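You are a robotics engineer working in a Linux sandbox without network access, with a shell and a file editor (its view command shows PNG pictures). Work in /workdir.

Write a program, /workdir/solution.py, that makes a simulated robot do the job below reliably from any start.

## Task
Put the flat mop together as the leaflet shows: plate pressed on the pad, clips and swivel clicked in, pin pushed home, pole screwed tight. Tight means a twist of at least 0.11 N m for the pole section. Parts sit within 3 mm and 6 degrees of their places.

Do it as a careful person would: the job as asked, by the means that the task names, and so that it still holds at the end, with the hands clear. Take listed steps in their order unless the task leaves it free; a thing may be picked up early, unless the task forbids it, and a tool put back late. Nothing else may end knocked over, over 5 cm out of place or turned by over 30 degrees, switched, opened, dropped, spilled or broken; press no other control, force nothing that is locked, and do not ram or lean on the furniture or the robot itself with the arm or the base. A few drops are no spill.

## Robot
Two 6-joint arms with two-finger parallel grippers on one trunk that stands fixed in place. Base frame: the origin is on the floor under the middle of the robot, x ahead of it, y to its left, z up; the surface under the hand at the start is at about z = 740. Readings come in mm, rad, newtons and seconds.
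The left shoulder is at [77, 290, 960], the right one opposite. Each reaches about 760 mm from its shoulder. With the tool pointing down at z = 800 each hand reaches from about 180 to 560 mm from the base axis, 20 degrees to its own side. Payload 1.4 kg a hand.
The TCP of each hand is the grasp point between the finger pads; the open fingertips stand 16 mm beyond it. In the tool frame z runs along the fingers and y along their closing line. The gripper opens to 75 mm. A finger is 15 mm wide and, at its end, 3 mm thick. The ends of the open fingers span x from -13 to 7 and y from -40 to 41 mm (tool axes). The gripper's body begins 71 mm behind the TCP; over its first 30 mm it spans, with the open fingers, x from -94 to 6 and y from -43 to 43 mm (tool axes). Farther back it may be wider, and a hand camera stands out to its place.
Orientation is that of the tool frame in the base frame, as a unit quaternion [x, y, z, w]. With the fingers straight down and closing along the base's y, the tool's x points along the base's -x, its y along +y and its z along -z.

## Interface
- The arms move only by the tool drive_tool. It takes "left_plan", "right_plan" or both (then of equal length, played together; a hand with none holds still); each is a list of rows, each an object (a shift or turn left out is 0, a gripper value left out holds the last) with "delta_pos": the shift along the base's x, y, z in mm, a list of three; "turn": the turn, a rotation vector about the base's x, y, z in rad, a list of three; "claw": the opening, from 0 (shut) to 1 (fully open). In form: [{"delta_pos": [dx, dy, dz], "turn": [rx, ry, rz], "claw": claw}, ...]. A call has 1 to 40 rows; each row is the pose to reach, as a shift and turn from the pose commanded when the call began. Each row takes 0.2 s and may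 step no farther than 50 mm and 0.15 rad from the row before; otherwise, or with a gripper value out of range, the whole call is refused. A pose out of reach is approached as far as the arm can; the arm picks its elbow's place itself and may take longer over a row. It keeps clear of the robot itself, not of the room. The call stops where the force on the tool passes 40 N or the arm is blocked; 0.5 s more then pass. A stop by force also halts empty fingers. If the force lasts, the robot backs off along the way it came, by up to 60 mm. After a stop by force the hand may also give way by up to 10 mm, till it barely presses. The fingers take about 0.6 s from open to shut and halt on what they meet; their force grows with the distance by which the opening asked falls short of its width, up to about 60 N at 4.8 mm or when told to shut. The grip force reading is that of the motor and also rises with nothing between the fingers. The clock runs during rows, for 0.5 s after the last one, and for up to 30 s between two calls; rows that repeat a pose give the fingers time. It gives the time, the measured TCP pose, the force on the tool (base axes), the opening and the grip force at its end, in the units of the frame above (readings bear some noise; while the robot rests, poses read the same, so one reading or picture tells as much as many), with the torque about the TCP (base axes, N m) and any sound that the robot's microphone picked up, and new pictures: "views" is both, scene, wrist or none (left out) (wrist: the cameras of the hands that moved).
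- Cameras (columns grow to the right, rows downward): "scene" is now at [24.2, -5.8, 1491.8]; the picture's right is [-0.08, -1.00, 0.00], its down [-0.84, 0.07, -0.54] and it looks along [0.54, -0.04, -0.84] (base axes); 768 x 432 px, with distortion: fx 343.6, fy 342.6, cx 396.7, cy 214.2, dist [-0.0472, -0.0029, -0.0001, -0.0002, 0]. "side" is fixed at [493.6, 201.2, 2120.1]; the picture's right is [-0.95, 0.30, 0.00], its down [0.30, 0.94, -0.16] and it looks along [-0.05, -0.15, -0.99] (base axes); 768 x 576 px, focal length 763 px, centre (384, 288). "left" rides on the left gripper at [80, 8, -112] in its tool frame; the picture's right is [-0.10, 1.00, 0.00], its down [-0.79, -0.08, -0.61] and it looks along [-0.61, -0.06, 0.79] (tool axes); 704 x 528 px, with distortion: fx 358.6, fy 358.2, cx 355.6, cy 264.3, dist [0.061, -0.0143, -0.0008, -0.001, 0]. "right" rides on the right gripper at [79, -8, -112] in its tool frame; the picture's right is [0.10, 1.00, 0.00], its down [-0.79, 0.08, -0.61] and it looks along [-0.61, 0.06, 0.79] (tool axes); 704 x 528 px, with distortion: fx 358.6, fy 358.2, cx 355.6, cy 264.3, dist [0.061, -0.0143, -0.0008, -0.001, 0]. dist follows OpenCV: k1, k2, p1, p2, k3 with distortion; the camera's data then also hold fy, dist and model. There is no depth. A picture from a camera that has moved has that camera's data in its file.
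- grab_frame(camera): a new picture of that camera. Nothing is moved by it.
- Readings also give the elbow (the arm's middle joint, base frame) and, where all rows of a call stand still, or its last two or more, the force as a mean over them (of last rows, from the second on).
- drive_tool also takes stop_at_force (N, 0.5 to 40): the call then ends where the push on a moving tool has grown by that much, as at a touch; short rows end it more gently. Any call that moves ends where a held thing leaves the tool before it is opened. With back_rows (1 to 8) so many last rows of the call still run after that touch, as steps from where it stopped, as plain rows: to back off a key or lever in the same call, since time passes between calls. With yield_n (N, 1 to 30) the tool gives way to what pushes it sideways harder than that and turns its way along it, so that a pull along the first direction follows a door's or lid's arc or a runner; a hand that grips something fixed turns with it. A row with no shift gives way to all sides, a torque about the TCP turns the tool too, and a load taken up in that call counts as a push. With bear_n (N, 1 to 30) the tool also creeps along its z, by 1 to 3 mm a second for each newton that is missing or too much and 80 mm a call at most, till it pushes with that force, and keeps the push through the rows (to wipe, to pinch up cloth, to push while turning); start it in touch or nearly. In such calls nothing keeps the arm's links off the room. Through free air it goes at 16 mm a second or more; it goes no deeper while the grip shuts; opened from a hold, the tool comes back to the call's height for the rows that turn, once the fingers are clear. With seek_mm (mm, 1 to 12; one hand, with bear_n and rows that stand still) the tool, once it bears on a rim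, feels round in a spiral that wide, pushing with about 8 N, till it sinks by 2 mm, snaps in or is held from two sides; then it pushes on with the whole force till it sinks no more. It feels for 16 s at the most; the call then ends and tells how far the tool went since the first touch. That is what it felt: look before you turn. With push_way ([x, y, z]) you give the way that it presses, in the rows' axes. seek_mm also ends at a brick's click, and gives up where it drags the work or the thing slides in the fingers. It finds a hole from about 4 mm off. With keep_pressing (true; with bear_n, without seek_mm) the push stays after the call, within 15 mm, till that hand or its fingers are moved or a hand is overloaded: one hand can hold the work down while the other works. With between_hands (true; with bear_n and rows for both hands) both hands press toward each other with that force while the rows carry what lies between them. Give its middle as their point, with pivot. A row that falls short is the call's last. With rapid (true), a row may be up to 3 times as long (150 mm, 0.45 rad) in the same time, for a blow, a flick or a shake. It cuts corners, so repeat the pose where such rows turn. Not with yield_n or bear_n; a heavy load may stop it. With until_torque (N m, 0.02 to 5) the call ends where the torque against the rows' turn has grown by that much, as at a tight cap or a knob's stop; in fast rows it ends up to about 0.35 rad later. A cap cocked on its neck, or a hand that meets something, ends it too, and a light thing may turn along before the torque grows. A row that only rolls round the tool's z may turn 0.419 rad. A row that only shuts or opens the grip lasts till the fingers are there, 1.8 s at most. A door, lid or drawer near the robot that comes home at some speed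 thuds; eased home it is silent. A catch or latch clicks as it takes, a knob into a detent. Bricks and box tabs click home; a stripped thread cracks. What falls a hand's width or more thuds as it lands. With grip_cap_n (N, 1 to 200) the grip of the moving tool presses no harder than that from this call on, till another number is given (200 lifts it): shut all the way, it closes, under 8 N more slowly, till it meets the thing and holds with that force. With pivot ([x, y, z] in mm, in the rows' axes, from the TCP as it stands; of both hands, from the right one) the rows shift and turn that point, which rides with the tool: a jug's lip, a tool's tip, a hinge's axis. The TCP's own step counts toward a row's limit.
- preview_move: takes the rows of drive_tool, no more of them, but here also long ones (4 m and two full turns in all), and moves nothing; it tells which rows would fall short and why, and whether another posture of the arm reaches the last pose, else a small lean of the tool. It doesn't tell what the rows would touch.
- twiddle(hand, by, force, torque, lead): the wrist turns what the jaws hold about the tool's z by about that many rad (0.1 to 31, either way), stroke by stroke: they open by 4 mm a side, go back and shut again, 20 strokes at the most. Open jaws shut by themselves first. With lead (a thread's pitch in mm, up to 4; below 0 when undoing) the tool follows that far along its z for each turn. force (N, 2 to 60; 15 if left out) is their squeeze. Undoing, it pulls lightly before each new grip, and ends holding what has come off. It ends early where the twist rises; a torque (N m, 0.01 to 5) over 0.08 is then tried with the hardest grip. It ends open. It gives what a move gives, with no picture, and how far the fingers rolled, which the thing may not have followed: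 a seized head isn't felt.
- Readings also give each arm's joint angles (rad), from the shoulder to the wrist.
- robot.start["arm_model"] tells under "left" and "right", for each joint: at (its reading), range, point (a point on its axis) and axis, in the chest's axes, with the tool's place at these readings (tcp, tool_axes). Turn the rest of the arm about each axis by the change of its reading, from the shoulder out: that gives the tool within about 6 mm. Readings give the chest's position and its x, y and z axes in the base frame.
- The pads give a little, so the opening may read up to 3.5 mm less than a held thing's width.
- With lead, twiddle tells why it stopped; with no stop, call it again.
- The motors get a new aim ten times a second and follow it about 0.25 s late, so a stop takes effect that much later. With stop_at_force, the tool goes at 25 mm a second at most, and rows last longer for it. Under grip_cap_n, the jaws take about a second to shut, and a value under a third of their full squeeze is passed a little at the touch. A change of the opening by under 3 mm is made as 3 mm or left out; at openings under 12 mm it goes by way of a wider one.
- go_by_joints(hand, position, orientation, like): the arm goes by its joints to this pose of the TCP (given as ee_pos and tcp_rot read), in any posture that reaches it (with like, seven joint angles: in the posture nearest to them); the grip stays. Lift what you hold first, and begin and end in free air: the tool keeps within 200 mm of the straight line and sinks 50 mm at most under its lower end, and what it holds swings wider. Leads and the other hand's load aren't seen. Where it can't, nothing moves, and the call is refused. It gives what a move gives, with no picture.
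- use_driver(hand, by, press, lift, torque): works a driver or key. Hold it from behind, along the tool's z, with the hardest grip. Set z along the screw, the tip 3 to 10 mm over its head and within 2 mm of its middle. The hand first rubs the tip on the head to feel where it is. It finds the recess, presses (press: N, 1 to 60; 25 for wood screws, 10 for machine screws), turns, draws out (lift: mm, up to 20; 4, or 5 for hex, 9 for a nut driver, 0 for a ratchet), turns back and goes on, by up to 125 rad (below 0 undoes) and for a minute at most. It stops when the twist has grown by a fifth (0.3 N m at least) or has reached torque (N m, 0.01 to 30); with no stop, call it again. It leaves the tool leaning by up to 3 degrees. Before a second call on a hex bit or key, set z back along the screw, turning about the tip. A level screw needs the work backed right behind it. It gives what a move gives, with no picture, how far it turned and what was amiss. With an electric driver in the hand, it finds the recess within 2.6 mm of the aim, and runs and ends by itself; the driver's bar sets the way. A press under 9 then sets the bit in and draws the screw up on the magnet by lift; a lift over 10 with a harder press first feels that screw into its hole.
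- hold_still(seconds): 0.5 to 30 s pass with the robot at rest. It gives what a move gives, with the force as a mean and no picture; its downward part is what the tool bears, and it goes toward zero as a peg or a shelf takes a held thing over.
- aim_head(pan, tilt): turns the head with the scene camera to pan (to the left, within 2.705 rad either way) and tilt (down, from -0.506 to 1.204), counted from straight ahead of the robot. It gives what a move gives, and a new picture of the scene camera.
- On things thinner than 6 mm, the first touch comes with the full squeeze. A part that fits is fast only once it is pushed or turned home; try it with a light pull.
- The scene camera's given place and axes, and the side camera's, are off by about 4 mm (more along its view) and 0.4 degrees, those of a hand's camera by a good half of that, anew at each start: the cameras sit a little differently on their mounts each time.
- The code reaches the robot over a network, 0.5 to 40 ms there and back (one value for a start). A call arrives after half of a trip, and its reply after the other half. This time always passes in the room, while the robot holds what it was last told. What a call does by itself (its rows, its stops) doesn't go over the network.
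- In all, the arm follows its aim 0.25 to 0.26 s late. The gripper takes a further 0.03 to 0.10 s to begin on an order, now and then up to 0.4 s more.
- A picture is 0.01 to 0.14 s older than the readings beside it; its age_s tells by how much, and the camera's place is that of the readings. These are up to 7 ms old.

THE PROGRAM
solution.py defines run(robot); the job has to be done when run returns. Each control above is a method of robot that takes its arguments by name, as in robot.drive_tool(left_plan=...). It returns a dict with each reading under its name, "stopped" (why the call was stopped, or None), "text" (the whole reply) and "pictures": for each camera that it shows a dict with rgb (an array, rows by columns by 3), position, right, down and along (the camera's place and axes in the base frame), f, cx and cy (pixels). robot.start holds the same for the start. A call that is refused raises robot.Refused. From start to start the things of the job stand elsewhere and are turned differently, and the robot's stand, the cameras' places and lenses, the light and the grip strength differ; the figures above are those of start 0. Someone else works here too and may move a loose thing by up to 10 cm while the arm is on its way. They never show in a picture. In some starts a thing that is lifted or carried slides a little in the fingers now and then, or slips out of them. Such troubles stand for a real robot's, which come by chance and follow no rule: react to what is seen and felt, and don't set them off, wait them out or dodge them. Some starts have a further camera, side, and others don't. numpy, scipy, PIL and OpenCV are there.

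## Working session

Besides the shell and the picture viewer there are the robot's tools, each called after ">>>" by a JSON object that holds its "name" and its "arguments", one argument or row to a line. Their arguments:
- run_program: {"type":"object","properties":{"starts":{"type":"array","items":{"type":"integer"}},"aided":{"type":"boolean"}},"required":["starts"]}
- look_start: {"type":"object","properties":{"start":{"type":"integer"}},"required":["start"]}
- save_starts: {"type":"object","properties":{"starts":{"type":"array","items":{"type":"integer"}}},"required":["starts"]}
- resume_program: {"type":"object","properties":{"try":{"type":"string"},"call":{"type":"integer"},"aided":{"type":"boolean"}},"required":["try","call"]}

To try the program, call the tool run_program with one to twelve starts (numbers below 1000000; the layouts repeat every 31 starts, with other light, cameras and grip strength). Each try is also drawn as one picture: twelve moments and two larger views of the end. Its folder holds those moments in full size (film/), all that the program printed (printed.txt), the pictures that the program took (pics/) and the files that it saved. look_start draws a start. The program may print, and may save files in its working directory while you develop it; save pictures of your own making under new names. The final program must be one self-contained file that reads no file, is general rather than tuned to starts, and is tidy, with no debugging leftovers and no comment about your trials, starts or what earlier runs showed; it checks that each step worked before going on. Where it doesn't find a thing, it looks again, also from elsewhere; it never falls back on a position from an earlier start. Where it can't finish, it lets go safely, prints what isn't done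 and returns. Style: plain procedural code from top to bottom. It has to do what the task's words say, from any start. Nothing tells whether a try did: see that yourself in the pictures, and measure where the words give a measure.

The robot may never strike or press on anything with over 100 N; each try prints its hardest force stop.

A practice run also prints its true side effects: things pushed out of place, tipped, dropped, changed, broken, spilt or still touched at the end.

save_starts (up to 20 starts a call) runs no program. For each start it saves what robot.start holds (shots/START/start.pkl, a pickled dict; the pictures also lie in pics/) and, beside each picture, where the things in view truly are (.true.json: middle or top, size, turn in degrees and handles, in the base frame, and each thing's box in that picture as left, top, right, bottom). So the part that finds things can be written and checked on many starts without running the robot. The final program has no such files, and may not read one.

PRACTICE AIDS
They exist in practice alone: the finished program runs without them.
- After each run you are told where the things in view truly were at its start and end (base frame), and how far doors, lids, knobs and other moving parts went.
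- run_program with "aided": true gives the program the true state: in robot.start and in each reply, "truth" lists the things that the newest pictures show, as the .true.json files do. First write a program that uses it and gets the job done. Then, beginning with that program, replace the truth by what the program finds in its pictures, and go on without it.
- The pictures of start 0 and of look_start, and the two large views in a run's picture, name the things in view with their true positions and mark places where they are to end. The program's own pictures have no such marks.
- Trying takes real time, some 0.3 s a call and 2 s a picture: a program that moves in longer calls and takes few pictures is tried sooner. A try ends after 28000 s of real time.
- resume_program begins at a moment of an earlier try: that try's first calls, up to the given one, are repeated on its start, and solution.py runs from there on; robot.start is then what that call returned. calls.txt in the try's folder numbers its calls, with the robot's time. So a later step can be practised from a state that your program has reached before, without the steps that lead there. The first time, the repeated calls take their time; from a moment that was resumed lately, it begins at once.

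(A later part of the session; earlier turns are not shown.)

```bash
cd /workdir; cat src/d_vision.py src/f_see.py
```

```text
# ---------------------------------------------------------------- pictures and edge fitting


def camera_pose(picture):
    U, _, V = np.linalg.svd(np.column_stack([picture["right"], picture["down"], picture["along"]]))
    return pose(U @ V, picture["position"])


def make_view(picture):
    rgb = picture["rgb"].astype(np.float32)
    return {"rgb": rgb, "T": camera_pose(picture), "f": np.array([picture["f"], picture.get("fy", picture["f"])]),
            "c": np.array([picture["cx"], picture["cy"]]), "dist": np.array(picture.get("dist", np.zeros(5)), float),
            "free": np.ones(rgb.shape[:2], np.uint8)}


def project(view, points):
    X = apply(inv(view["T"]), points)
    z = np.maximum(X[:, 2], 1.0)
    x, y = np.clip(X[:, 0] / z, -1.8, 1.8), np.clip(X[:, 1] / z, -1.8, 1.8)
    k1, k2, p1, p2, _ = view["dist"]
    r2 = np.minimum(x * x + y * y, 2.5)
    g = 1 + r2 * (k1 + k2 * r2)
    return np.column_stack([x * g + 2 * p1 * x * y + p2 * (r2 + 2 * x * x),
                            y * g + 2 * p2 * x * y + p1 * (r2 + 2 * y * y)]) * view["f"] + view["c"]


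def rays(view, uv):
    K = np.array([[view["f"][0], 0, view["c"][0]], [0, view["f"][1], view["c"][1]], [0, 0, 1]])
    n = cv2.undistortPoints(np.asarray(uv, float).reshape(-1, 1, 2), K, view["dist"])[:, 0]
    return np.column_stack([n, np.ones(len(n))]) @ view["T"][:3, :3].T


def on_level(view, uv, z):
    d = rays(view, uv)
    return view["T"][:3, 3] + d * ((z - view["T"][2, 3]) / np.minimum(d[:, 2], -0.02))[:, None]


def crosses(solids, eye, points, grow, far):
    """Which of the rays from the eye through the points meet a solid before `far` (1 at the point)."""
    hit = np.zeros(len(points), bool)
    for s in solids:
        N = s["planes"][:, :3]
        rate = (points - eye) @ N.T
        rate[np.abs(rate) < 1e-9] = 1e-9
        t = -(N @ eye + s["planes"][:, 3] - grow) / rate
        enter = np.where(rate < 0, t, 0).max(1)
        hit |= enter < np.minimum(np.where(rate > 0, t, np.inf).min(1), far)
    return hit


def visible_edges(view, form, T, others=()):
    """The edge samples of a shape that a view can show: points, pixels, outward pixel normals, kinds."""
    eye = apply(inv(T), view["T"][:3, 3])
    kind, sight = form["kind"], eye - form["core"]
    sight /= np.linalg.norm(sight, axis=1)[:, None]
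    f1, f2 = (sight * form["n1"]).sum(1), (sight * form["n2"]).sum(1)
    out = np.cross(form["tangent"], sight)
    length = np.linalg.norm(out, axis=1)
    out /= np.maximum(length, 1e-6)[:, None]
    flat = kind >= RIM
    way = np.where(flat[:, None], form["n2"], form["n1"] + form["n2"])
    out[(kind != BARREL) & ((out * way).sum(1) < 0)] *= -1
    keep = (length > 0.2) & np.where(flat, f1 > 0.2, (kind == BARREL) | (f1 * f2 < 0))
    if (kind == BORDER).any():
        keep &= (kind == BORDER) == ("hand" in view)
    index = np.flatnonzero(keep)
    P, out = (form["core"] + out * form["radius"][:, None])[index], out[index]
    ok = ~crosses(form["solids"], eye, P, -0.35, 1.0)
    ok &= flat[index] | ~crosses(form["solids"], eye, P + 1.2 * out, 0.0, 9.0)
    X = apply(T, P)
    for other, U in others:
        back = inv(U)
        ok &= ~crosses(other["solids"], apply(back, view["T"][:3, 3]), apply(back, X), 0.3, 0.99)
        if other["colour"] == form["colour"]:
            ok &= flat[index] | ~crosses(other["painted"], apply(back, view["T"][:3, 3]), apply(back @ T, P + 1.2 * out), 0.0, 9.0)
    uv = project(view, X)
    h, w = view["free"].shape
    ok &= (uv > 4).all(1) & (uv < (w - 5, h - 5)).all(1) & ((X - view["T"][:3, 3]) @ view["T"][:3, 2] > 30)
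    ok[ok] = view["free"][uv[ok, 1].round().astype(int), uv[ok, 0].round().astype(int)] > 0
    X, uv, index = X[ok], uv[ok], index[ok]
    t = project(view, X + 0.1 * form["tangent"][index] @ T[:3, :3].T) - uv
    normal = t[:, ::-1] * (1, -1) / np.maximum(np.linalg.norm(t, axis=1), 1e-9)[:, None]
    normal *= np.sign(((project(view, X + 0.1 * out[ok] @ T[:3, :3].T) - uv) * normal).sum(1))[:, None]
    return X, uv, normal, kind[index], index


def tint(rgb):
    """How far a colour leans to blue-green (above 0) or to red (below 0), whatever its brightness."""
    cool = (rgb[..., 1] + rgb[..., 2]) / 2
    return (cool - rgb[..., 0]) / (cool + rgb[..., 0] + 12)


TINTS = {"teal": (0.13, 1.0), "grey": (-0.01, 0.13), "red": (-1.0, -0.28), "white": (-0.02, 0.2), "wood": (-0.35, -0.14),
         "paper": (-0.05, 0.06), "dark": (-0.1, 0.15)}


def find_edges(view, colour, uv, normal, kind, reach):
    """For each sample the offset of the best edge along its normal (px), and that edge's quality (0 to 1)."""
    s = np.arange(-reach - 3.0, reach + 3.01, 0.5)
    along = normal[:, ::-1] * (1, -1)
    grid = (uv[:, None] + normal[:, None] * s[None, :, None]).astype(np.float32)
    profile = sum(cv2.remap(view["rgb"], grid + (k * along[:, None]).astype(np.float32), None, cv2.INTER_LINEAR,
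                            borderMode=cv2.BORDER_REPLICATE) for k in (-1.5, -0.5, 0.5, 1.5)) / 4
    n = len(s)
    inside, outside = profile[:, 1:n - 9], profile[:, 9:n - 1]
    step = profile[:, 3:n - 7] - profile[:, 7:n - 3]
    light = (inside.mean(2) + outside.mean(2)) / 2 + 15
    low, high = TINTS[colour]
    own = tint(inside)
    belongs = np.exp(-(np.maximum(0, np.maximum(low - own, own - high)) / 0.05) ** 2)
    change = own - tint(outside)
    if colour == "teal":
        change = np.maximum(change, 0)
    elif (kind == BORDER).any():
        change, belongs = np.minimum(change, 0), np.exp(-(np.maximum(0, np.maximum(-0.03 - own, own - 0.07)) / 0.04) ** 2)
    hue_step = ((step[..., 1] + step[..., 2]) / 2 - step[..., 0]) / light * np.sign(change)
    outline = np.maximum(hue_step, 0) * np.clip(np.abs(change) / 0.08, 0, 1)
    if colour == "grey":
        shaded = (inside.mean(2) < 70) & (own > -0.07) & (own < 0.2)
        backdrop = (outside.mean(2) > 160) | (tint(outside) < -0.04) | (tint(outside) > 0.17) | (tint(outside) < 0.02) & (outside.mean(2) > 100)
        outline += 0.2 * np.maximum(-step.mean(2) / light, 0) * (shaded & backdrop)
        belongs = np.maximum(belongs, shaded)
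    belongs = belongs * cv2.remap(view["free"], grid[:, 5:n - 5].copy(), None, cv2.INTER_NEAREST)
    response = np.where((kind == RIM)[:, None], np.maximum(step.mean(2) / light * (-1 if colour == "dark" else 1), 0), outline)
    mid = response[:, 1:-1]
    peak = (mid >= response[:, :-2]) & (mid > response[:, 2:])
    at = s[6:n - 6]
    strength = mid * belongs[:, 1:-1] * peak
    best = (np.sqrt(strength) * np.exp(-0.7 * (at / reach) ** 2)).argmax(1)
    rows = np.arange(len(uv))
    a, b, c = (response[rows, best + k] for k in range(3))
    offset = at[best] + 0.25 * np.clip((a - c) / np.minimum(a - 2 * b + c, -1e-6), -1, 1)
    return offset, np.clip((strength[rows, best] - 0.035) / 0.07, 0, 1)


def belief(mm, degrees, R=None):
    """The information matrix for these uncertainties along and about the axes R."""
    W = np.diag(1 / np.r_[np.ones(3) * mm, np.radians(np.ones(3) * degrees)] ** 2)
    B = np.kron(np.eye(2), np.eye(3) if R is None else R)
    return B @ W @ B.T


def edge_jacobian(view, X, normal, origin):
    C = apply(inv(view["T"]), X)
    g = np.column_stack([normal, -(normal * C[:, :2]).sum(1) / C[:, 2]]) * (view["f"][0] / C[:, 2:])
    g = g @ view["T"][:3, :3].T
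    return np.hstack([g, np.cross(X - origin, g)])


def body(pieces, T, prior, start=None):
    """Something to fit: shapes with their poses in a common frame, where that frame is expected and how surely."""
    return {"pieces": pieces, "T": T, "prior": prior, "start": T if start is None else start}


def fit(views, bodies, others=(), reaches=(10, 7, 5, 3, 2, 2)):
    """Fit the poses of some bodies to the edges in some views; a view with a "loose" prior is shifted as well.

    Gives for each body its pose, the share and number of its edge samples that were met, and its covariance.
    """
    origin, count = pose(None, bodies[0]["T"][:3, 3]), len(bodies)
    expected, poses = [b["T"] for b in bodies] + [origin] * len(views), [b["start"] for b in bodies] + [origin] * len(views)
    prior = block_diag(*[b["prior"] for b in bodies], *[view.get("loose", belief(0.01, 0.001)) for view in views])
    for reach in reaches:
        J, offset, quality, owner = [np.zeros((0, len(prior)))], [np.zeros(0)], [np.zeros(0)], [np.zeros(0)]
        placed = [(k, form, poses[k] @ seat) for k, b in enumerate(bodies) for form, seat in b["pieces"]]
        for j, view in enumerate(views, count):
            view = dict(view, T=poses[j] @ inv(origin) @ view["T"])
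            for k, form, T in placed:
                X, uv, normal, kind, _ = visible_edges(view, form, T, list(others) + [p[1:] for p in placed if p[2] is not T])
                if len(X):
                    o, w = find_edges(view, form["colour"], uv, normal, kind, min(reach, view.get("reach", 99)))
                    rows = np.zeros((len(X), len(prior)))
                    rows[:, 6 * k:6 * k + 6] = edge_jacobian(view, X, normal, poses[k][:3, 3])
                    rows[:, 6 * j:6 * j + 6] = -edge_jacobian(view, X, normal, poses[j][:3, 3])
                    J, offset, quality, owner = J + [rows], offset + [o], quality + [w], owner + [np.full(len(X), k)]
        J, offset, quality, owner = np.vstack(J), np.concatenate(offset), np.concatenate(quality), np.concatenate(owner)
        away, d = np.concatenate([twist(T, T0) for T, T0 in zip(poses, expected)]), np.zeros(len(prior))
        for scale in np.geomspace(0.6 * reach, max(0.5, 0.15 * reach), 5):
            w = quality / (1 + ((offset - J @ d) / scale) ** 2) ** 2 / max(1.0, 0.3 * reach) ** 2
            H = J.T @ (J * w[:, None])
            d = np.linalg.solve(H + prior, J.T @ (w * offset) - prior @ away)
        poses = [nudged(T, d[6 * k:6 * k + 6]) for k, T in enumerate(poses)]
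    for view, T in zip(views, poses[count:]):
        view["T"] = T @ inv(origin) @ view["T"] if "loose" in view else view["T"]
    good, C = quality * np.exp(-0.5 * ((offset - J @ d) / 0.8) ** 2), np.linalg.inv(H + prior)
    return [{"T": poses[k], "score": good[owner == k].sum() / max(12, (owner == k).sum()), "count": good[owner == k].sum(),
             "cov": C[6 * k:6 * k + 6, 6 * k:6 * k + 6], "info": H[6 * k:6 * k + 6, 6 * k:6 * k + 6]} for k in range(count)]


def fit_one(view, form, T, prior, others=(), reaches=(10, 7, 5, 3, 2, 2), start=None):
    return fit([view], [body([(form, np.eye(4))], T, prior, start)], others, reaches)[0]


# ---------------------------------------------------------------- looking

TAN = np.array([138.0, 130.0, 105.0])
TALL = ("leaflet", "pole", "socket", "holder")


def polygons(view, point_sets):
    return [cv2.convexHull(project(view, points).astype(np.float32))[:, 0] for points in point_sets
            if ((points - view["T"][:3, 3]) @ view["T"][:3, 2]).max() > 20]


def paint(size, outlines, grow=0):
    image = np.zeros(size, np.uint8)
    for outline in outlines:
        cv2.fillConvexPoly(image, np.round(outline * 8).astype(np.int32), 1, cv2.LINE_8, 3)
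    return cv2.dilate(image, np.ones((2 * grow + 1,) * 2, np.uint8)) > 0


def silhouette(view, names, grow):
    sets = [apply(S["at"][name], s["points"]) for name in names if name in S["at"] for s in form_of(name)["solids"]]
    return paint(view["free"].shape, polygons(view, sets), grow)


def hide_robot(view, camera):
    """Mark what the robot's own parts cover in a view."""
    for hand in HANDS:
        sets = [apply(tool(hand), piece) for piece in gripper_pieces(hand, S["opening"][hand])]
        view["free"][paint(view["free"].shape, polygons(view, sets), 3 if hand == camera else 6)] = 0
        if hand != camera:
            centres, radii = (a[0][40:] if a.ndim > 1 else a[40:] for a in arm_balls(hand, S["q"][hand][None], hand_balls(hand, 75)))
            depth = (centres - view["T"][:3, 3]) @ view["T"][:3, 2]
            for uv, radius, z in zip(project(view, centres), radii, depth):
                if z > 40:
                    cv2.circle(view["free"], (round(uv[0]), round(uv[1])), round((radius + 4) * view["f"][0] / z), 0, -1)
    if camera == "scene":
        rim_ = samples((162, -432, 862), (162, 432, 862), 50)
        outline = np.round(project(view, np.vstack([rim_, (-60, 432, 862), (-60, -432, 862)]))).astype(np.int32)
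        cv2.fillPoly(view["free"], [outline], 0)


def balance(view, camera):
    """Take the camera's colour cast and brightness out, by the table's colour, and sort the pixels by colour."""
    h, w = view["free"].shape
    grid = np.mgrid[4:w:8, 4:h:8].reshape(2, -1).T
    bare = (view["free"] > 0) & ~silhouette(view, S["at"], 4)
    grid = grid[bare[grid[:, 1], grid[:, 0]] & (table_margin(on_level(view, grid, TABLE)) > 20)]
    L = np.log(view["rgb"][grid[:, 1], grid[:, 0]] + 1)
    gain = S["gain"].get(camera, np.ones(3))
    for width in (0.09,) if camera in S["gain"] else (0.16, 0.07):
        d = L + np.log(gain / TAN)
        tan = (np.abs(d - d[:, 1:2]).max(1) < width) & (d[:, 1] > -1)
        if tan.sum() > 60:
            gain = S["gain"][camera] = gain / np.exp(np.median(d[tan], axis=0))
    view["rgb"] *= gain.astype(np.float32)
    L = np.log((cv2.GaussianBlur(view["rgb"], (0, 0), 0.6 if camera == "scene" else 1.0) + 4) / (TAN + 4))
    red, blue, light = L[..., 0] - L[..., 1], L[..., 2] - L[..., 1], L[..., 1]
    pale = (blue > 0.13) & (red > -0.33) & (red < 0.1)
    view["is"] = {"teal": (red <= -0.33) & (blue > 0.1), "red": red > 0.38, "wood": (red > 0.09) & (blue < -0.07),
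                  "grey": pale & (light < 0.12) & (light > -1.1), "white": pale & (light > -0.05),
                  "table": (np.abs(red) < 0.08) & (np.abs(blue) < 0.06) & (light > -0.5)}
    bright = cv2.findContours(((blue > 0.08) & (light > 0.28)).astype(np.uint8), cv2.RETR_EXTERNAL, cv2.CHAIN_APPROX_SIMPLE)[0]
    view["is"]["paper"] = cv2.drawContours(np.zeros((h, w), np.uint8), bright, -1, 1, -1) > 0
    view["light"] = light
    return view


def head_view():
    view = make_view(call("grab_frame", camera="scene")["pictures"]["scene"])
    hide_robot(view, "scene")
    return dict(balance(view, "scene"), reach=5)


def hand_view(hand):
    picture = call("grab_frame", camera=hand)["pictures"][hand]
    view = dict(make_view(picture), T=tool(hand) @ S["mount"][hand], hand=hand)
    hide_robot(view, hand)
    return balance(view, hand)


def find_table(view):
    """The table's top as a rectangle, from the pixels of its colour."""
    count, labels, stats, _ = cv2.connectedComponentsWithStats(
        cv2.morphologyEx((view["is"]["table"] & (view["free"] > 0)).astype(np.uint8), cv2.MORPH_OPEN, np.ones((9, 9))))
    if count < 2:
        raise Trouble("the table isn't in sight")
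    points = on_level(view, np.argwhere(labels == 1 + stats[1:, 4].argmax())[:, ::-1], TABLE)
    centre, size, angle = cv2.minAreaRect(points[:, :2].astype(np.float32))
    S["table"] = pose(spin(2, math.radians(angle)), (*centre, TABLE)), np.array(size) / 2


def support_at(point, name):
    """The height of what a thing would rest on here."""
    tops = [TABLE]
    for other, half, top in (("pad", (175, 57), PAD_TOP), ("plate", (165, 47), PLATE_TOP)):
        if other in S["at"] and name not in (other, "pad", "leaflet", "holder") and not holder_of(other):
            if (np.abs(apply(inv(S["at"][other]), point)[:2]) < half).all():
                tops.append(S["at"][other][2, 3] + top)
    return max(tops)


def resting(name, R, point):
    """The pose of a thing that rests, turned like this, with its middle over a point."""
    upright_pole = name == "pole" and R[2, 2] > 0.9
    height = (TABLE + 12 if upright_pole else support_at(point, name)) + foot_of(name, R)
    return pose(R, np.r_[(point - R @ middle_of(name))[:2], height])


def surroundings(*names):
    return [(form_of(name), T) for name, T in S["at"].items() if name not in names]


def own_pixels(view, name, apart=()):
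    """The pixels that have a thing's colour and aren't explained by other things, and those that can't tell."""
    form, known = form_of(name), [other for other in S["at"] if other != name and other not in apart]
    own = view["is"][form["colour"]].copy()
    alike = [other for other in known if form_of(other)["colour"] == form["colour"] or other in ("leaflet", "pole")]
    grow = 3 if "hand" not in view else 7
    unknown = (view["free"] == 0) | (own & silhouette(view, alike, grow)) | silhouette(view, set(known) & set(TALL), 0)
    if form["colour"] in ("grey", "teal"):
        edging = silhouette(view, [other for other in known if other in ("pad", "plate", "socket")], grow)
        dark = view["light"] < np.median(view["light"][edging]) - 0.4 if edging.any() else own
        solid = cv2.morphologyEx(own.astype(np.uint8), cv2.MORPH_OPEN, np.ones((2 * grow - 1,) * 2)) > 0
        own &= ~edging | (solid & dark if form["colour"] == "grey" else solid)
    return own & ~unknown, unknown


def overlap(view, name, T, own, unknown):
    """How well a thing's silhouette and the pixels of its colour round it cover each other (0 to 1)."""
    outlines = polygons(view, [apply(T, s["points"]) for s in form_of(name)["painted"]])
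    inside, around = (paint(own.shape, outlines, grow) & ~unknown for grow in (0, 15))
    return (inside & own).sum() / max(1, (inside | (around & own)).sum())


def candidates(view, name, near=None, within=150.0, rests=None, apart=()):
    """Poses at which a thing's silhouette matches the pixels of its colour, the best first, with their scores."""
    form, (own, unknown) = form_of(name), own_pixels(view, name, apart)
    count, labels, stats, centres = cv2.connectedComponentsWithStats(own.astype(np.uint8))
    anchor = form["painted"][0]["points"].mean(0) if name in ("pole", "leaflet") else middle_of(name)
    found = []
    for k in 1 + np.argsort(-stats[1:, 4])[:14]:
        for order, rest in enumerate(rests or rests_of(name)):
            half_turn = abs(rest[2, 2]) > 0.99 and name not in ("pin", "leaflet")
            yaws = np.arange(0, math.pi if half_turn else 2 * math.pi, math.radians(7.5 if name in ("plate", "pad", "pole") else 15))
            yaws = np.radians(np.arange(-130, -49, 5)) if name == "leaflet" else yaws[:1] if name == "pole" and half_turn else yaws
            for yaw in yaws:
                match = match_silhouette(view, name, spin(2, yaw) @ rest, anchor, centres[k], stats[k, 4], own, unknown, near, within)
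                if match is None:
                    break
                found.append((match[0] - 0.03 * order, match[1], k))
    return sorted(found, key=lambda f: -f[0])


def match_silhouette(view, name, R, anchor, pixel, area, own, unknown, near, within):
    T = resting(name, R, on_level(view, [pixel], TABLE + 15)[0])
    for _ in range(2):
        spot = apply(T, anchor)
        T = resting(name, R, apply(T, middle_of(name)) + on_level(view, [pixel], spot[2])[0] - spot)
    middle = apply(T, middle_of(name))
    if table_margin(middle) < -40 or (near is not None and np.linalg.norm((middle - near)[:2]) > within):
        return None
    outlines = polygons(view, [apply(T, s["points"]) for s in form_of(name)["painted"]])
    size = sum(cv2.contourArea(outline) for outline in outlines)
    if not outlines or not 0.1 * size < area < 12 * size:
        return None
    scale = min(1.0, 26 / math.sqrt(size))
    rim_, slack = 3, max(4, round(0.5 * math.sqrt(size) * scale))
    low = np.floor(np.vstack(outlines).min(0) * scale) - rim_ - 1
    width, height = (np.ceil(np.vstack(outlines).max(0) * scale) + rim_ + 2 - low).astype(int)
    shapes = [(outline * scale - low) * 3 + 1 for outline in outlines]
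    inside, around = (cv2.resize(paint((3 * height, 3 * width), shapes, grow).astype(np.float32), (width, height),
                                 interpolation=cv2.INTER_AREA) for grow in (0, 3 * rim_))
    M = np.array([[scale, 0, slack - low[0]], [0, scale, slack - low[1]]])
    hits, blind = (cv2.warpAffine(mask.view(np.uint8), M, (width + 2 * slack, height + 2 * slack), flags=cv2.INTER_NEAREST,
                                  borderValue=border).astype(np.float32) for mask, border in ((own, 0), (unknown, 1)))
    score = (cv2.matchTemplate(hits, 3 * inside - around, cv2.TM_CCORR) + 1.3 * cv2.matchTemplate(blind, inside, cv2.TM_CCORR)) / inside.sum() - 1
    _, best, _, where = cv2.minMaxLoc(score)
    spot = apply(T, anchor)
    moved = on_level(view, project(view, spot[None]) + (np.array(where) - slack) / scale, spot[2])[0]
    return best, resting(name, R, middle + moved - spot)


def search(view, name, near=None, within=150.0, rests=None, apart=()):
    """Find a thing in a view: the best few silhouettes are fitted to the edges, and the best fit is given."""
    close, best = "hand" in view, None
    found = candidates(view, name, near, within, rests, apart)
    for match, T, _ in [f for f in found[:6 if close else 3] if f[0] > max(0.05, found[0][0] - 0.25)]:
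        for lean in (0.8, 15) if close and kind_of(name) in ("socket", "clip", "fork", "pin") else (0.8,) if close else (0.2,):
            prior = belief((12, 12, max(lean / 2, 2 if close else 1)), (lean, lean, 12))
            reaches = (14, 10, 7, 5, 3, 2, 2) if close else (5, 4, 3, 2, 2)
            result = fit_one(view, form_of(name), T, prior, surroundings(name, *apart), reaches)
            result.update(match=match, merit=result["score"] + (0.4 if close else 1.5) * match - 0.1 * (lean > 1))
            if best is None or result["merit"] > best["merit"]:
                best = result
            if result["score"] > 0.75:
                break
    return best


def survey(view, names):
    """Find these things in a view of the head's camera, the big ones first. Gives those that weren't found."""
    before = {name: S["at"].pop(name) for name in names if name in S["at"]}
    for name in ("leaflet", "plate", "pad", "holder", "pole", "socket", "pin", "fork", "clip1", "clip2"):
        for rests in ([rest_like(name, before[name]) if name in before else rests_of(name)[0]], None) if name in names else ():
            result = search(view, name, rests=rests)
            if result and result["match"] > (0.55 if rests and kind_of(name) in RESTS else 0.15):
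                S["at"][name] = result["T"]
                break
        S.setdefault('dbg', {})[name] = name in names and result and (round(result['match'], 2), round(result['score'], 2))
    return [name for name in names if name not in S["at"]]
```

```bash
cd /workdir; cat src/g_find.py src/x_log.py src/x_dog.py src/e5.py src/e6.py dev.py t18.py
```

```text
# ---------------------------------------------------------------- close looks and calibration
# Every close look at the resting plate refines the arms' calibration (a Kalman filter whose last three
# states are the plate's shift and turn on the table).

JOINT_NOISE = np.radians([0.2, 0.15, 0.15, 0.25, 0.2, 0.2])


def mop_pieces():
    return [(FORMS["plate"], np.eye(4))] + [(form_of(name), seat) for name, seat in S["seat"].items() if name != "pad"]


def plate_may_have_moved(mm=30.0, degrees=10.0):
    S["P"][28:, 28:] += np.diag([mm, mm, math.radians(degrees)]) ** 2


def plate_height():
    return TABLE + (PAD_TOP if "pad" in S["seat"] else 0)


def plate_error(hand, seen, x):
    """The twist from where the plate should lie to where a camera's sight of it puts it, and its slope in the states."""
    def error(x):
        lying = nudged(level(S["at"]["plate"], plate_height()), np.r_[x[28:30], 0, 0, 0, x[30]])
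        return twist(tool_at(hand, S["q"][hand], x) @ S["mount"][hand] @ seen, lying)

    at = error(x)
    return at, np.array([error(x + 1e-5 * step) - at for step in np.eye(len(x))]).T / 1e-5


def arm_noise(hand, point):
    J = jacobian(hand, S["q"][hand])
    J[:3] -= skew(point - tool(hand)[:3, 3]) @ J[3:]
    return J @ np.diag(JOINT_NOISE ** 2) @ J.T + np.linalg.inv(belief(0.5, 0.1))


def sight_plate(view):
    """Fit the resting plate in a hand's view and learn from it. Gives the fit, in the frame of the corrected view."""
    hand, expected = view["hand"], S["at"]["plate"]
    H = plate_error(hand, inv(view["T"]) @ expected, S["x"])[1]
    noise = arm_noise(hand, expected[:3, 3])
    cov, best = H @ S["P"] @ H.T + 2 * noise, None
    wide = np.sqrt(np.trace(cov[:3, :3])) > 8
    for attempt in range(8 if wide else 3):
        start = nudged(expected, S["rng"].multivariate_normal(np.zeros(6), cov) * min(attempt, 0.6))
        result = fit([view], [body(mop_pieces(), expected, np.linalg.inv(cov), start)], surroundings("plate", *S["seat"]),
                     (40, 28, 20, 14, 10, 7, 5, 3, 2, 2) if wide or attempt else (12, 8, 5, 3, 2, 2))[0]
        best = result if best is None or result["score"] > best["score"] else best
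        if best["score"] > 0.72:
            break
    if best["score"] < 0.5 or best["count"] < 40:
        return None
    seen, x = inv(view["T"]) @ best["T"], S["x"]
    repeats = sum(np.abs(q - S["q"][hand]).max() < 0.2 for q in S["used"].setdefault(hand, []))
    noise = (noise + 0.4 * np.linalg.inv(best["info"] + belief(100, 30))) * (1 + repeats) ** 2
    for _ in range(3):
        error, H = plate_error(hand, seen, x)
        error = error + H @ (S["x"] - x)
        spread = H @ S["P"] @ H.T + noise
        K = S["P"] @ H.T @ np.linalg.inv(spread)
        x = S["x"] - K @ error
    best["surprise"] = error @ np.linalg.solve(spread, error)
    if best["surprise"] < 40:
        S["used"][hand].append(S["q"][hand])
        put("plate", nudged(level(expected, plate_height()), np.r_[x[28:30], 0, 0, 0, x[30]]))
        S["x"], S["P"] = np.r_[x[:28], 0, 0, 0], S["P"] - K @ H @ S["P"]
        view["T"] = tool(hand) @ S["mount"][hand]
    return dict(best, T=view["T"] @ seen)


def viewpoint(hand, point, name, distance=(190, 260), roll=None, avoid=(), slope=(50, 88), room=22, toward=None):
    """A clear posture from which a hand's camera sees a point, unlike the sight lines in `avoid`."""
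    rng, n = S["rng"], 900
    down, azimuth = np.radians(rng.uniform(*slope, n)), rng.uniform(-math.pi, math.pi, n)
    sight = np.column_stack([np.cos(down) * np.cos(azimuth), np.cos(down) * np.sin(azimuth), -np.sin(down)])
    far = rng.uniform(distance[0], distance[1] + 150, n)
    R = spin(2, azimuth) @ spin(1, down + math.pi / 2) @ spin(2, rng.uniform(-math.pi, math.pi, n)) @ spin(0, -0.22)
    T = pose(R, point - sight * far[:, None]) @ inv(S["mount"][hand])
    q, ok = joints_for(hand, T, 0.12)
    cost = np.maximum(0, far - distance[1]) / 40 + 2 * np.abs(down - math.radians(sum(slope) / 2))
    cost += 0.4 * np.abs(q - S["q"][hand])[:, 3:].sum(1) if roll is None else 3 * np.abs(q[:, 5] - roll)
    if toward is not None:
        cost += 5 * (1 - np.cos(azimuth - math.atan2(toward[1], toward[0])))
    for line in avoid:
        cost += 4 * np.maximum(0, sight @ line - 0.8) / 0.2
    best = np.flatnonzero(ok)[np.argsort(cost[ok])][:120]
    if len(best):
        best = best[clearance(hand, q[best], 75, floor=TABLE + 15, alone=OTHER[hand] not in S["busy"]) > room]
    blockers = [(form, U) for form, U in surroundings(name, "pad", "plate")] + [({"solids": [SHELF]}, np.eye(4))]
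    for k in best:
        eye = point - sight[k] * far[k]
        if not any(crosses(form["solids"], apply(inv(U), eye), apply(inv(U), point)[None], 6, 0.8)[0] for form, U in blockers):
            return q[k], sight[k]
    return None, None


def align_camera(hand, views):
    """Correct where a hand's camera sits, by how it sees the open fingers."""
    fits = [fit_one(dict(view, T=S["mount"][hand], free=np.ones_like(view["free"])), finger_edges(hand), np.eye(4),
                    belief(2.2, 0.25), reaches=(14, 14, 10, 7, 5, 3, 2, 2)) for view in views]
    best = max(fits, key=lambda result: result["score"])
    if best["score"] > 0.55:
        S["mount"][hand] = inv(best["T"]) @ S["mount"][hand]


def calibrate(hand):
    """Look at the plate from three postures to learn how this arm differs from its readings."""
    learnt, lines, shots = 0, [], []
    for roll in (-1.2, 0.0, 1.2, -0.6, 0.6):
        q, line = viewpoint(hand, S["at"]["plate"][:3, 3], "plate", (240, 320), roll, lines, (40, 85), 40)
        if q is not None and learnt < 3:
            travel(hand, q, 75.0)
            lines.append(line)
            shots.append(hand_view(hand))
            if len(shots) == 1:
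                mount = S["mount"][hand]
            S["mount"][hand] = mount
            align_camera(hand, shots)
            shots[-1]["T"] = tool(hand) @ S["mount"][hand]
            result = spot_plate(shots[-1])
            learnt += result is not None
            note(hand, 'calibrate', result and (round(result['score'], 2), round(result['surprise'], 1)))
    if learnt < 2:
        raise Trouble(f"the {hand} camera doesn't find the plate")


def spot_plate(view):
    """Find the resting plate in a hand's view, also if it has been moved."""
    result = sight_plate(view)
    if result is None or result["surprise"] >= 40:
        found = result or search(view, "plate", S["at"]["plate"][:3, 3], 200, apart=S["seat"])
        if not found or (not result and found["match"] < 0.25):
            return None
        before = S["at"]["plate"]
        put("plate", level(nearest_twin("plate", found["T"], before), plate_height()))
        plate_may_have_moved()
        result = sight_plate(view)
        if result is None:
            put("plate", before)
    return result


def spot(view, name):
    """Find a resting thing in a hand's view, first where it was and then round there, and note its place."""
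    if name == "plate":
        return spot_plate(view)
    T, result = S["at"][name], None
    if name in S["seen"] or name in ("pad", "holder", "pole"):
        result = fit_one(view, form_of(name), T, belief((5, 5, 2), (1, 1, 5)), surroundings(name), (14, 10, 7, 5, 3, 2, 2))
    if result is None or result["score"] < 0.62:
        found = search(view, name, apply(T, middle_of(name)), 160, [rest_like(name, T)])
        if found and found["match"] > 0.25 and (result is None or found["score"] > result["score"] + 0.08):
            result = dict(found, T=nearest_twin(name, found["T"], T))
    note('spot', name, result and (round(result['score'], 2), round(result['count']), round(result.get('match', 9), 2), twist(result['T'], T) * (1, 1, 1, 57, 57, 57)))
    if result is None or result["score"] < 0.4 or result["count"] < 15:
        return None
    put(name, result["T"])
    S["seen"].add(name)
    return result


def hands_by_distance(point):
    return sorted(HANDS, key=lambda hand: np.linalg.norm((point - arm_base(hand))[:2]))


def inspect(name, hands=None):
    """Look at a resting thing from close by, from another side if need be."""
    if name in S["upset"] and name not in ("plate", "pad"):
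        return examine(name)
    lines = []
    for _ in range(3):
        point = apply(S["at"][name], middle_of(name))
        for hand in hands or hands_by_distance(point):
            q, line = viewpoint(hand, point, name, (280, 340) if name in ("pad", "plate", "pole") else (190, 240), avoid=lines,
                                slope=(30, 60) if name in ("socket", "pole") else (50, 85))
            if q is not None:
                travel(hand, q, 75.0)
                lines.append(line)
                if spot(hand_view(hand), name):
                    return
                break
    S["upset"].add(name)
    raise Trouble(f"the {kind_of(name)} isn't where it was seen")


def examine(name):
    """Tell from three sides how a thing lies that has fallen or been knocked."""
    point, views, lines = apply(S["at"][name], middle_of(name)), [], []
    for slope in ((55, 80), (32, 52), (32, 52)):
        for hand in hands_by_distance(point):
            q, line = viewpoint(hand, point, name, (280, 340) if name == "pole" else (180, 240), avoid=lines, slope=slope)
            if q is not None:
                travel(hand, q, 75.0)
                lines.append(line)
                views.append(hand_view(hand))
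                break
    masks, best = [own_pixels(view, name) for view in views], None
    starts = [T for rest in rests_of(name) for view in views[:2] for _, T, _ in candidates(view, name, point, 70, [rest])[:2]]
    for T in starts:
        for lean in (1.5, 14):
            loose = [dict(view, loose=belief(1.5, 0.2)) for view in views]
            result = fit(loose, [body([(form_of(name), np.eye(4))], T, belief((10, 10, 2 + lean / 2), (lean, lean, 12)))],
                         surroundings(name), (20, 14, 10, 7, 5, 3, 2, 2))[0]
            cover = np.mean([overlap(view, name, result["T"], *mask) for view, mask in zip(loose, masks)])
            result["merit"] = result["score"] + 1.5 * cover - 0.06 * (lean > 2)
            best = result if best is None or result["merit"] > best["merit"] else best
    note('examine', name, len(views), best and (round(best['score'], 2), round(best['merit'], 2), best['T'][2, :3], apply(best['T'], middle_of(name))), truly(kind_of(name)))
    if best is None or best["score"] < 0.3:
        raise Trouble(f"can't tell how the {kind_of(name)} lies")
    put(name, best["T"])
    S["upset"].discard(name)
    S["seen"].add(name)


def hunt(name, overview, near=None):
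    """Search the table with the hands' cameras for a thing that the head's camera doesn't find."""
    grid = np.array([(x, y, TABLE + 25) for x in range(160, 721, 20) for y in range(-600, 601, 20)], float)
    grid = grid[table_margin(grid) > 0]
    uv = np.clip(project(overview, grid).round().astype(int), 0, np.array(overview["free"].shape[::-1]) - 1)
    hidden = (silhouette(overview, TALL, 3) | (overview["free"] == 0))[uv[:, 1], uv[:, 0]]
    chance = 0.02 + hidden * (grid[:, 0] < 660) + (0 if near is None else 4 * np.exp(-(np.linalg.norm(grid - near, axis=1) / 120) ** 2))
    chance *= gaps(grid[:, None], np.zeros(1), obstacles(), 45.0) > 0
    covered = np.linalg.norm(grid[:, None] - grid, axis=2) < 110
    for _ in range(20):
        point = grid[(covered @ chance).argmax()]
        chance *= np.where(np.linalg.norm(grid - point, axis=1) < 110, 0.05, 1)
        hand = hands_by_distance(point)[0]
        q, _ = viewpoint(hand, point, name, (280, 340), slope=(45, 88))
        if q is not None:
            travel(hand, q, 75.0)
            found = search(hand_view(hand), name)
            if found and found["match"] > 0.4 and found["score"] > 0.35:
                put(name, found["T"])
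                return
    raise Trouble(f"the {kind_of(name)} can't be found")


def look_round():
    """Park both arms and find all loose things anew with the head's camera."""
    for hand in HANDS:
        park(hand)
    if S["seat"]:
        plate_may_have_moved(3, 1)
        inspect("plate")
        for hand in HANDS:
            park(hand)
    before, view = dict(S["at"]), head_view()
    names = [name for name in THINGS if name not in S["seat"] and (name != "plate" or not S["seat"])]
    missing = survey(view, names)
    note('look round', missing, S['dbg'])
    for name in missing:
        if name in before and (name not in S["upset"] or name not in PARTS):
            S["at"][name] = before[name]
    if "plate" in names:
        plate_may_have_moved(10, 2)
    S["seen"].clear()
    for name in PARTS:
        if name not in S["at"]:
            hunt(name, view, before[name][:3, 3] if name in before else None)
        if name in names and kind_of(name) in RESTS and (name not in before or rest_like(name, before[name]) is not rest_like(name, S["at"][name])):
            S["upset"].add(name)


PARTS = ("plate", "pad", "pole", "socket", "pin", "fork", "clip1", "clip2")
THINGS = ("leaflet", "plate", "pad", "holder", "pole", "socket", "pin", "fork", "clip1", "clip2")


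# ---- development logging
import pickle
LOG = []
np.set_printoptions(precision=2, suppress=True, linewidth=170)


class Spy:
    def __init__(self, robot):
        self.robot = robot; self.start = robot.start; self.Refused = robot.Refused
        self.keep('start', {}, robot.start); LOG[0]['offset'] = globals().get('OFFSET', 0)

    def keep(self, name, kw, r):
        e = {k: v for k, v in r.items() if k not in ('pictures', 'text')}
        e['pictures'] = {c: dict(p, rgb=cv2.imencode('.jpg', p['rgb'][:, :, ::-1], [cv2.IMWRITE_JPEG_QUALITY, 97, cv2.IMWRITE_JPEG_SAMPLING_FACTOR, cv2.IMWRITE_JPEG_SAMPLING_FACTOR_444])[1]) for c, p in r.get('pictures', {}).items()}
        e['call'] = name; e['kw'] = kw
        e['S'] = pickle.loads(pickle.dumps({k: v for k, v in S.items() if k not in ('robot', 'views')}))
        LOG.append(e)

    def __getattr__(self, name):
        def f(**kw):
            _DOG['in_call'] = True
            try: r = getattr(self.robot, name)(**kw)
            finally: _DOG.update(in_call=False, t=time.time())
            self.keep(name, kw, r)
            extra = {k: v for k, v in r.items() if k not in self.start and k not in ('stopped', 'text', 'taken', 'pictures', 'truth') and 'allow a turn' not in k and 'mean force' not in k and 'stops so far' not in k and 'stopped in' not in k}
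            if extra or r.get('stopped'): note('REPLY', name, r.get('stopped'), extra)
            return r
        return f


np.set_printoptions(legacy='1.25')


def note(*a):
    t = [e['time'] for e in LOG if 'time' in e]
    print(f'[{len(LOG) - 1 + LOG[0]["offset"]} t={t[-1]:.0f}]', *a, flush=True)


def finish():
    print(' ' * 2600)
    _DOG['done'] = True
    print('real time', round(time.time() - _DOG['t0']), 'cpu', round(time.process_time()), 'calls', len(LOG), 'pictures', sum(len(e['pictures']) for e in LOG))
    pickle.dump(LOG, open('log.pkl', 'wb'))


def truth_things(r):
    names = {'mop pad': 'pad', 'mop plate': 'plate', 'pole socket': 'socket', 'hinge pin': 'pin', 'end clip': 'clip', 'swivel fork': 'fork', 'pole section': 'pole', 'mop parts holder': 'holder', 'mop leaflet': 'leaflet'}
    out = {}
    for t in r['truth']:
        n = names[t['name']]; R = spin(2, math.radians(t['yaw']))
        mid = {'pin': (0, 5.5, 0)}.get(n, (0, 0, t['size'][2] / 2))
        if n == 'fork' and t['tilt'] > 45: R = R @ spin(0, math.pi / 2)
        if n == 'clip': n += '2' if 'clip1' in out else '1'
        out[n] = pose(R, np.array(t['centre']) - R @ mid)
    return out


def truly(*names):
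    r = [e for e in LOG if e.get('truth')]
    return ' '.join(f"<{t['name'].split()[-1]} {t['centre']} {t['yaw']} {t['tilt']}>" for t in r[-1]['truth'] if any(n in t['name'] for n in names)) if r else ''


def D(d):
    return np.asarray(d) * (1, 1, 1, 57.3, 57.3, 57.3)


def resume_state(robot):
    import base64, zlib
    S.clear(); S.update(pickle.loads(zlib.decompress(base64.b64decode(STATE)))); S.setdefault('upset', set()); S['robot'] = robot; take_readings(robot.start)

# ---- development watchdog
import threading as _th, ctypes as _ct
_DOG = {'t': time.time(), 'in_call': False, 'n': 0, 't0': time.time(), 'limit': 2400}


class Watchdog(BaseException):
    pass


def _watch(ident):
    while not _DOG.get('done'):
        _th.Event().wait(2)
        if (not _DOG['in_call'] and time.time() - _DOG['t'] > 150) or time.time() - _DOG['t0'] > _DOG['limit']:
            _ct.pythonapi.PyThreadState_SetAsyncExc(_ct.c_ulong(ident), _ct.py_object(Watchdog))
            _DOG['t'] = time.time(); _DOG['t0'] += 60


def start_dog():
    _DOG.update(t=time.time(), t0=time.time(), done=False)
    _th.Thread(target=_watch, args=(_th.get_ident(),), daemon=True).start()


def run(robot):
    start_dog(); robot = Spy(robot); begin(robot)
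    try:
        prepare()
        attempt(lay_plate)
        attempt(move_to_bench)
        seat = attempt(push_in, "clip1", SEATS["clip"], 8)
        attempt(push_in, "clip2", [T for T in SEATS["clip"] if T[0, 3] * seat[0, 3] < 0], 8)
        attempt(push_in, "fork", SEATS["fork"], 20.5)
        attempt(push_in, "socket", SEATS["socket"], 26, False)
        note('STEP pin')
        inspect("plate")
    except Trouble as e:
        note('TROUBLE', e)
    finally:
        finish()


def run(robot):
    start_dog(); robot = Spy(robot); resume_state(robot)
    try:
        S['seat']['fork'] = FORK_SEAT; S['seat']['socket'] = SEATS['socket'][0]; put('plate', S['at']['plate'])
        push_pin()
        note('STEP pole')
        inspect('plate')
    except Trouble as e:
        note('TROUBLE', e)
    finally:
        finish()
import sys,pickle,glob
for f in ('a_kin','b_shapes','b_parts','c_plan','d_vision','e_robot','f_see','g_find','h_grasp','x_dog','x_log'):
    exec(open(f'/workdir/src/{f}.py').read())
from lg import pic,crop
from mont import mont
exec(open('/workdir/viz.py').read())
def load(run,start=None):
    d=glob.glob(f'/workdir/runs/{int(run):03d}_start{"*" if start is None else start}')[0]
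    return pickle.load(open(d+'/log.pkl','rb'))
def restore(e):
    S.clear(); S.update(pickle.loads(pickle.dumps(e['S']))); take_readings(e)
def view_of(L,i,cam=None):
    e=L[i]; restore(e); cam=cam or list(e['pictures'])[0]
    v=make_view(pic(e,cam))
    if cam!='scene': v=dict(v,T=tool(cam)@S['mount'][cam],hand=cam)
    hide_robot(v,cam); v=balance(v,cam)
    return dict(v,reach=5) if cam=='scene' else v
def note(*a): print(*a)
def rectify(v,T,z,x0,x1,y0,y1,s=4,grid=10):
    xs,ys=np.meshgrid(np.arange(x0,x1,1/s),np.arange(y1,y0,-1/s))
    uv=project(v,apply(T,np.column_stack([xs.ravel(),ys.ravel(),np.full(xs.size,z)]))).reshape(*xs.shape,2).astype(np.float32)
    im=np.clip(cv2.remap(v['rgb'],uv,None,cv2.INTER_CUBIC)[:,:,::-1]*1.2,0,255).astype(np.uint8).copy()
    for x in np.arange(math.ceil(x0/grid)*grid,x1,grid):
        for y in np.arange(math.ceil(y0/grid)*grid,y1,grid): cv2.circle(im,(round((x-x0)*s),round((y1-y)*s)),1,(0,0,255),-1)
    return im
def show(L,i,names,s=2,size=(230,200),label=None,after=True):
    v=view_of(L,i); at=L[i+1]['S']['at'] if after and i+1<len(L) else S['at']
    c=project(v,apply(at[names[0]],middle_of(names[0]))[None])[0]
    c=np.clip(c,np.array(size)/2,np.array(v['free'].shape[::-1])-np.array(size)/2)
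    return draw(v,[(form_of(n),at[n]) for n in names],s,c,size,label or str(i))
exec(open('dev.py').read())
exec(open('src/i_handle.py').read());exec(open('src/j_steps.py').read())
L=load(17,3)
for i,n,seats,d in ((251,'fork',SEATS['fork'],42),(267,'fork',SEATS['fork'],42),(134,'clip2',SEATS['clip'][1:],30),(134,'clip2',SEATS['clip'][:1],30),(727,'socket',SEATS['socket'],48),(800,'pin',SEATS['pin'],50)):
    restore(L[i+1]); t=time.time()
    if 'fork' in S['seat']: S['seat']['fork']=FORK_SEAT
    if 'socket' in S['seat']: S['seat']['socket']=SEATS['socket'][0]
    put('plate',S['at']['plate'])
    for k in range(3):
        h,g,p,last=plan(n,[T for seat in seats for T in twins(n,S['at']['plate']@seat)],d)
        print(n,h,last,p[:3,3],p[2,:3],np.degrees([tool_tilts(n,S['at'][n])[g],tool_tilts(n,p)[g]]),round(time.time()-t,1),np.degrees(joints_for(h,p@GRASPS[kind_of(n)]['T'][g])[0]).round())
        if last: break
        put(n,p)
print(chain('left',PARK)[3]-arm_base('left'))
```

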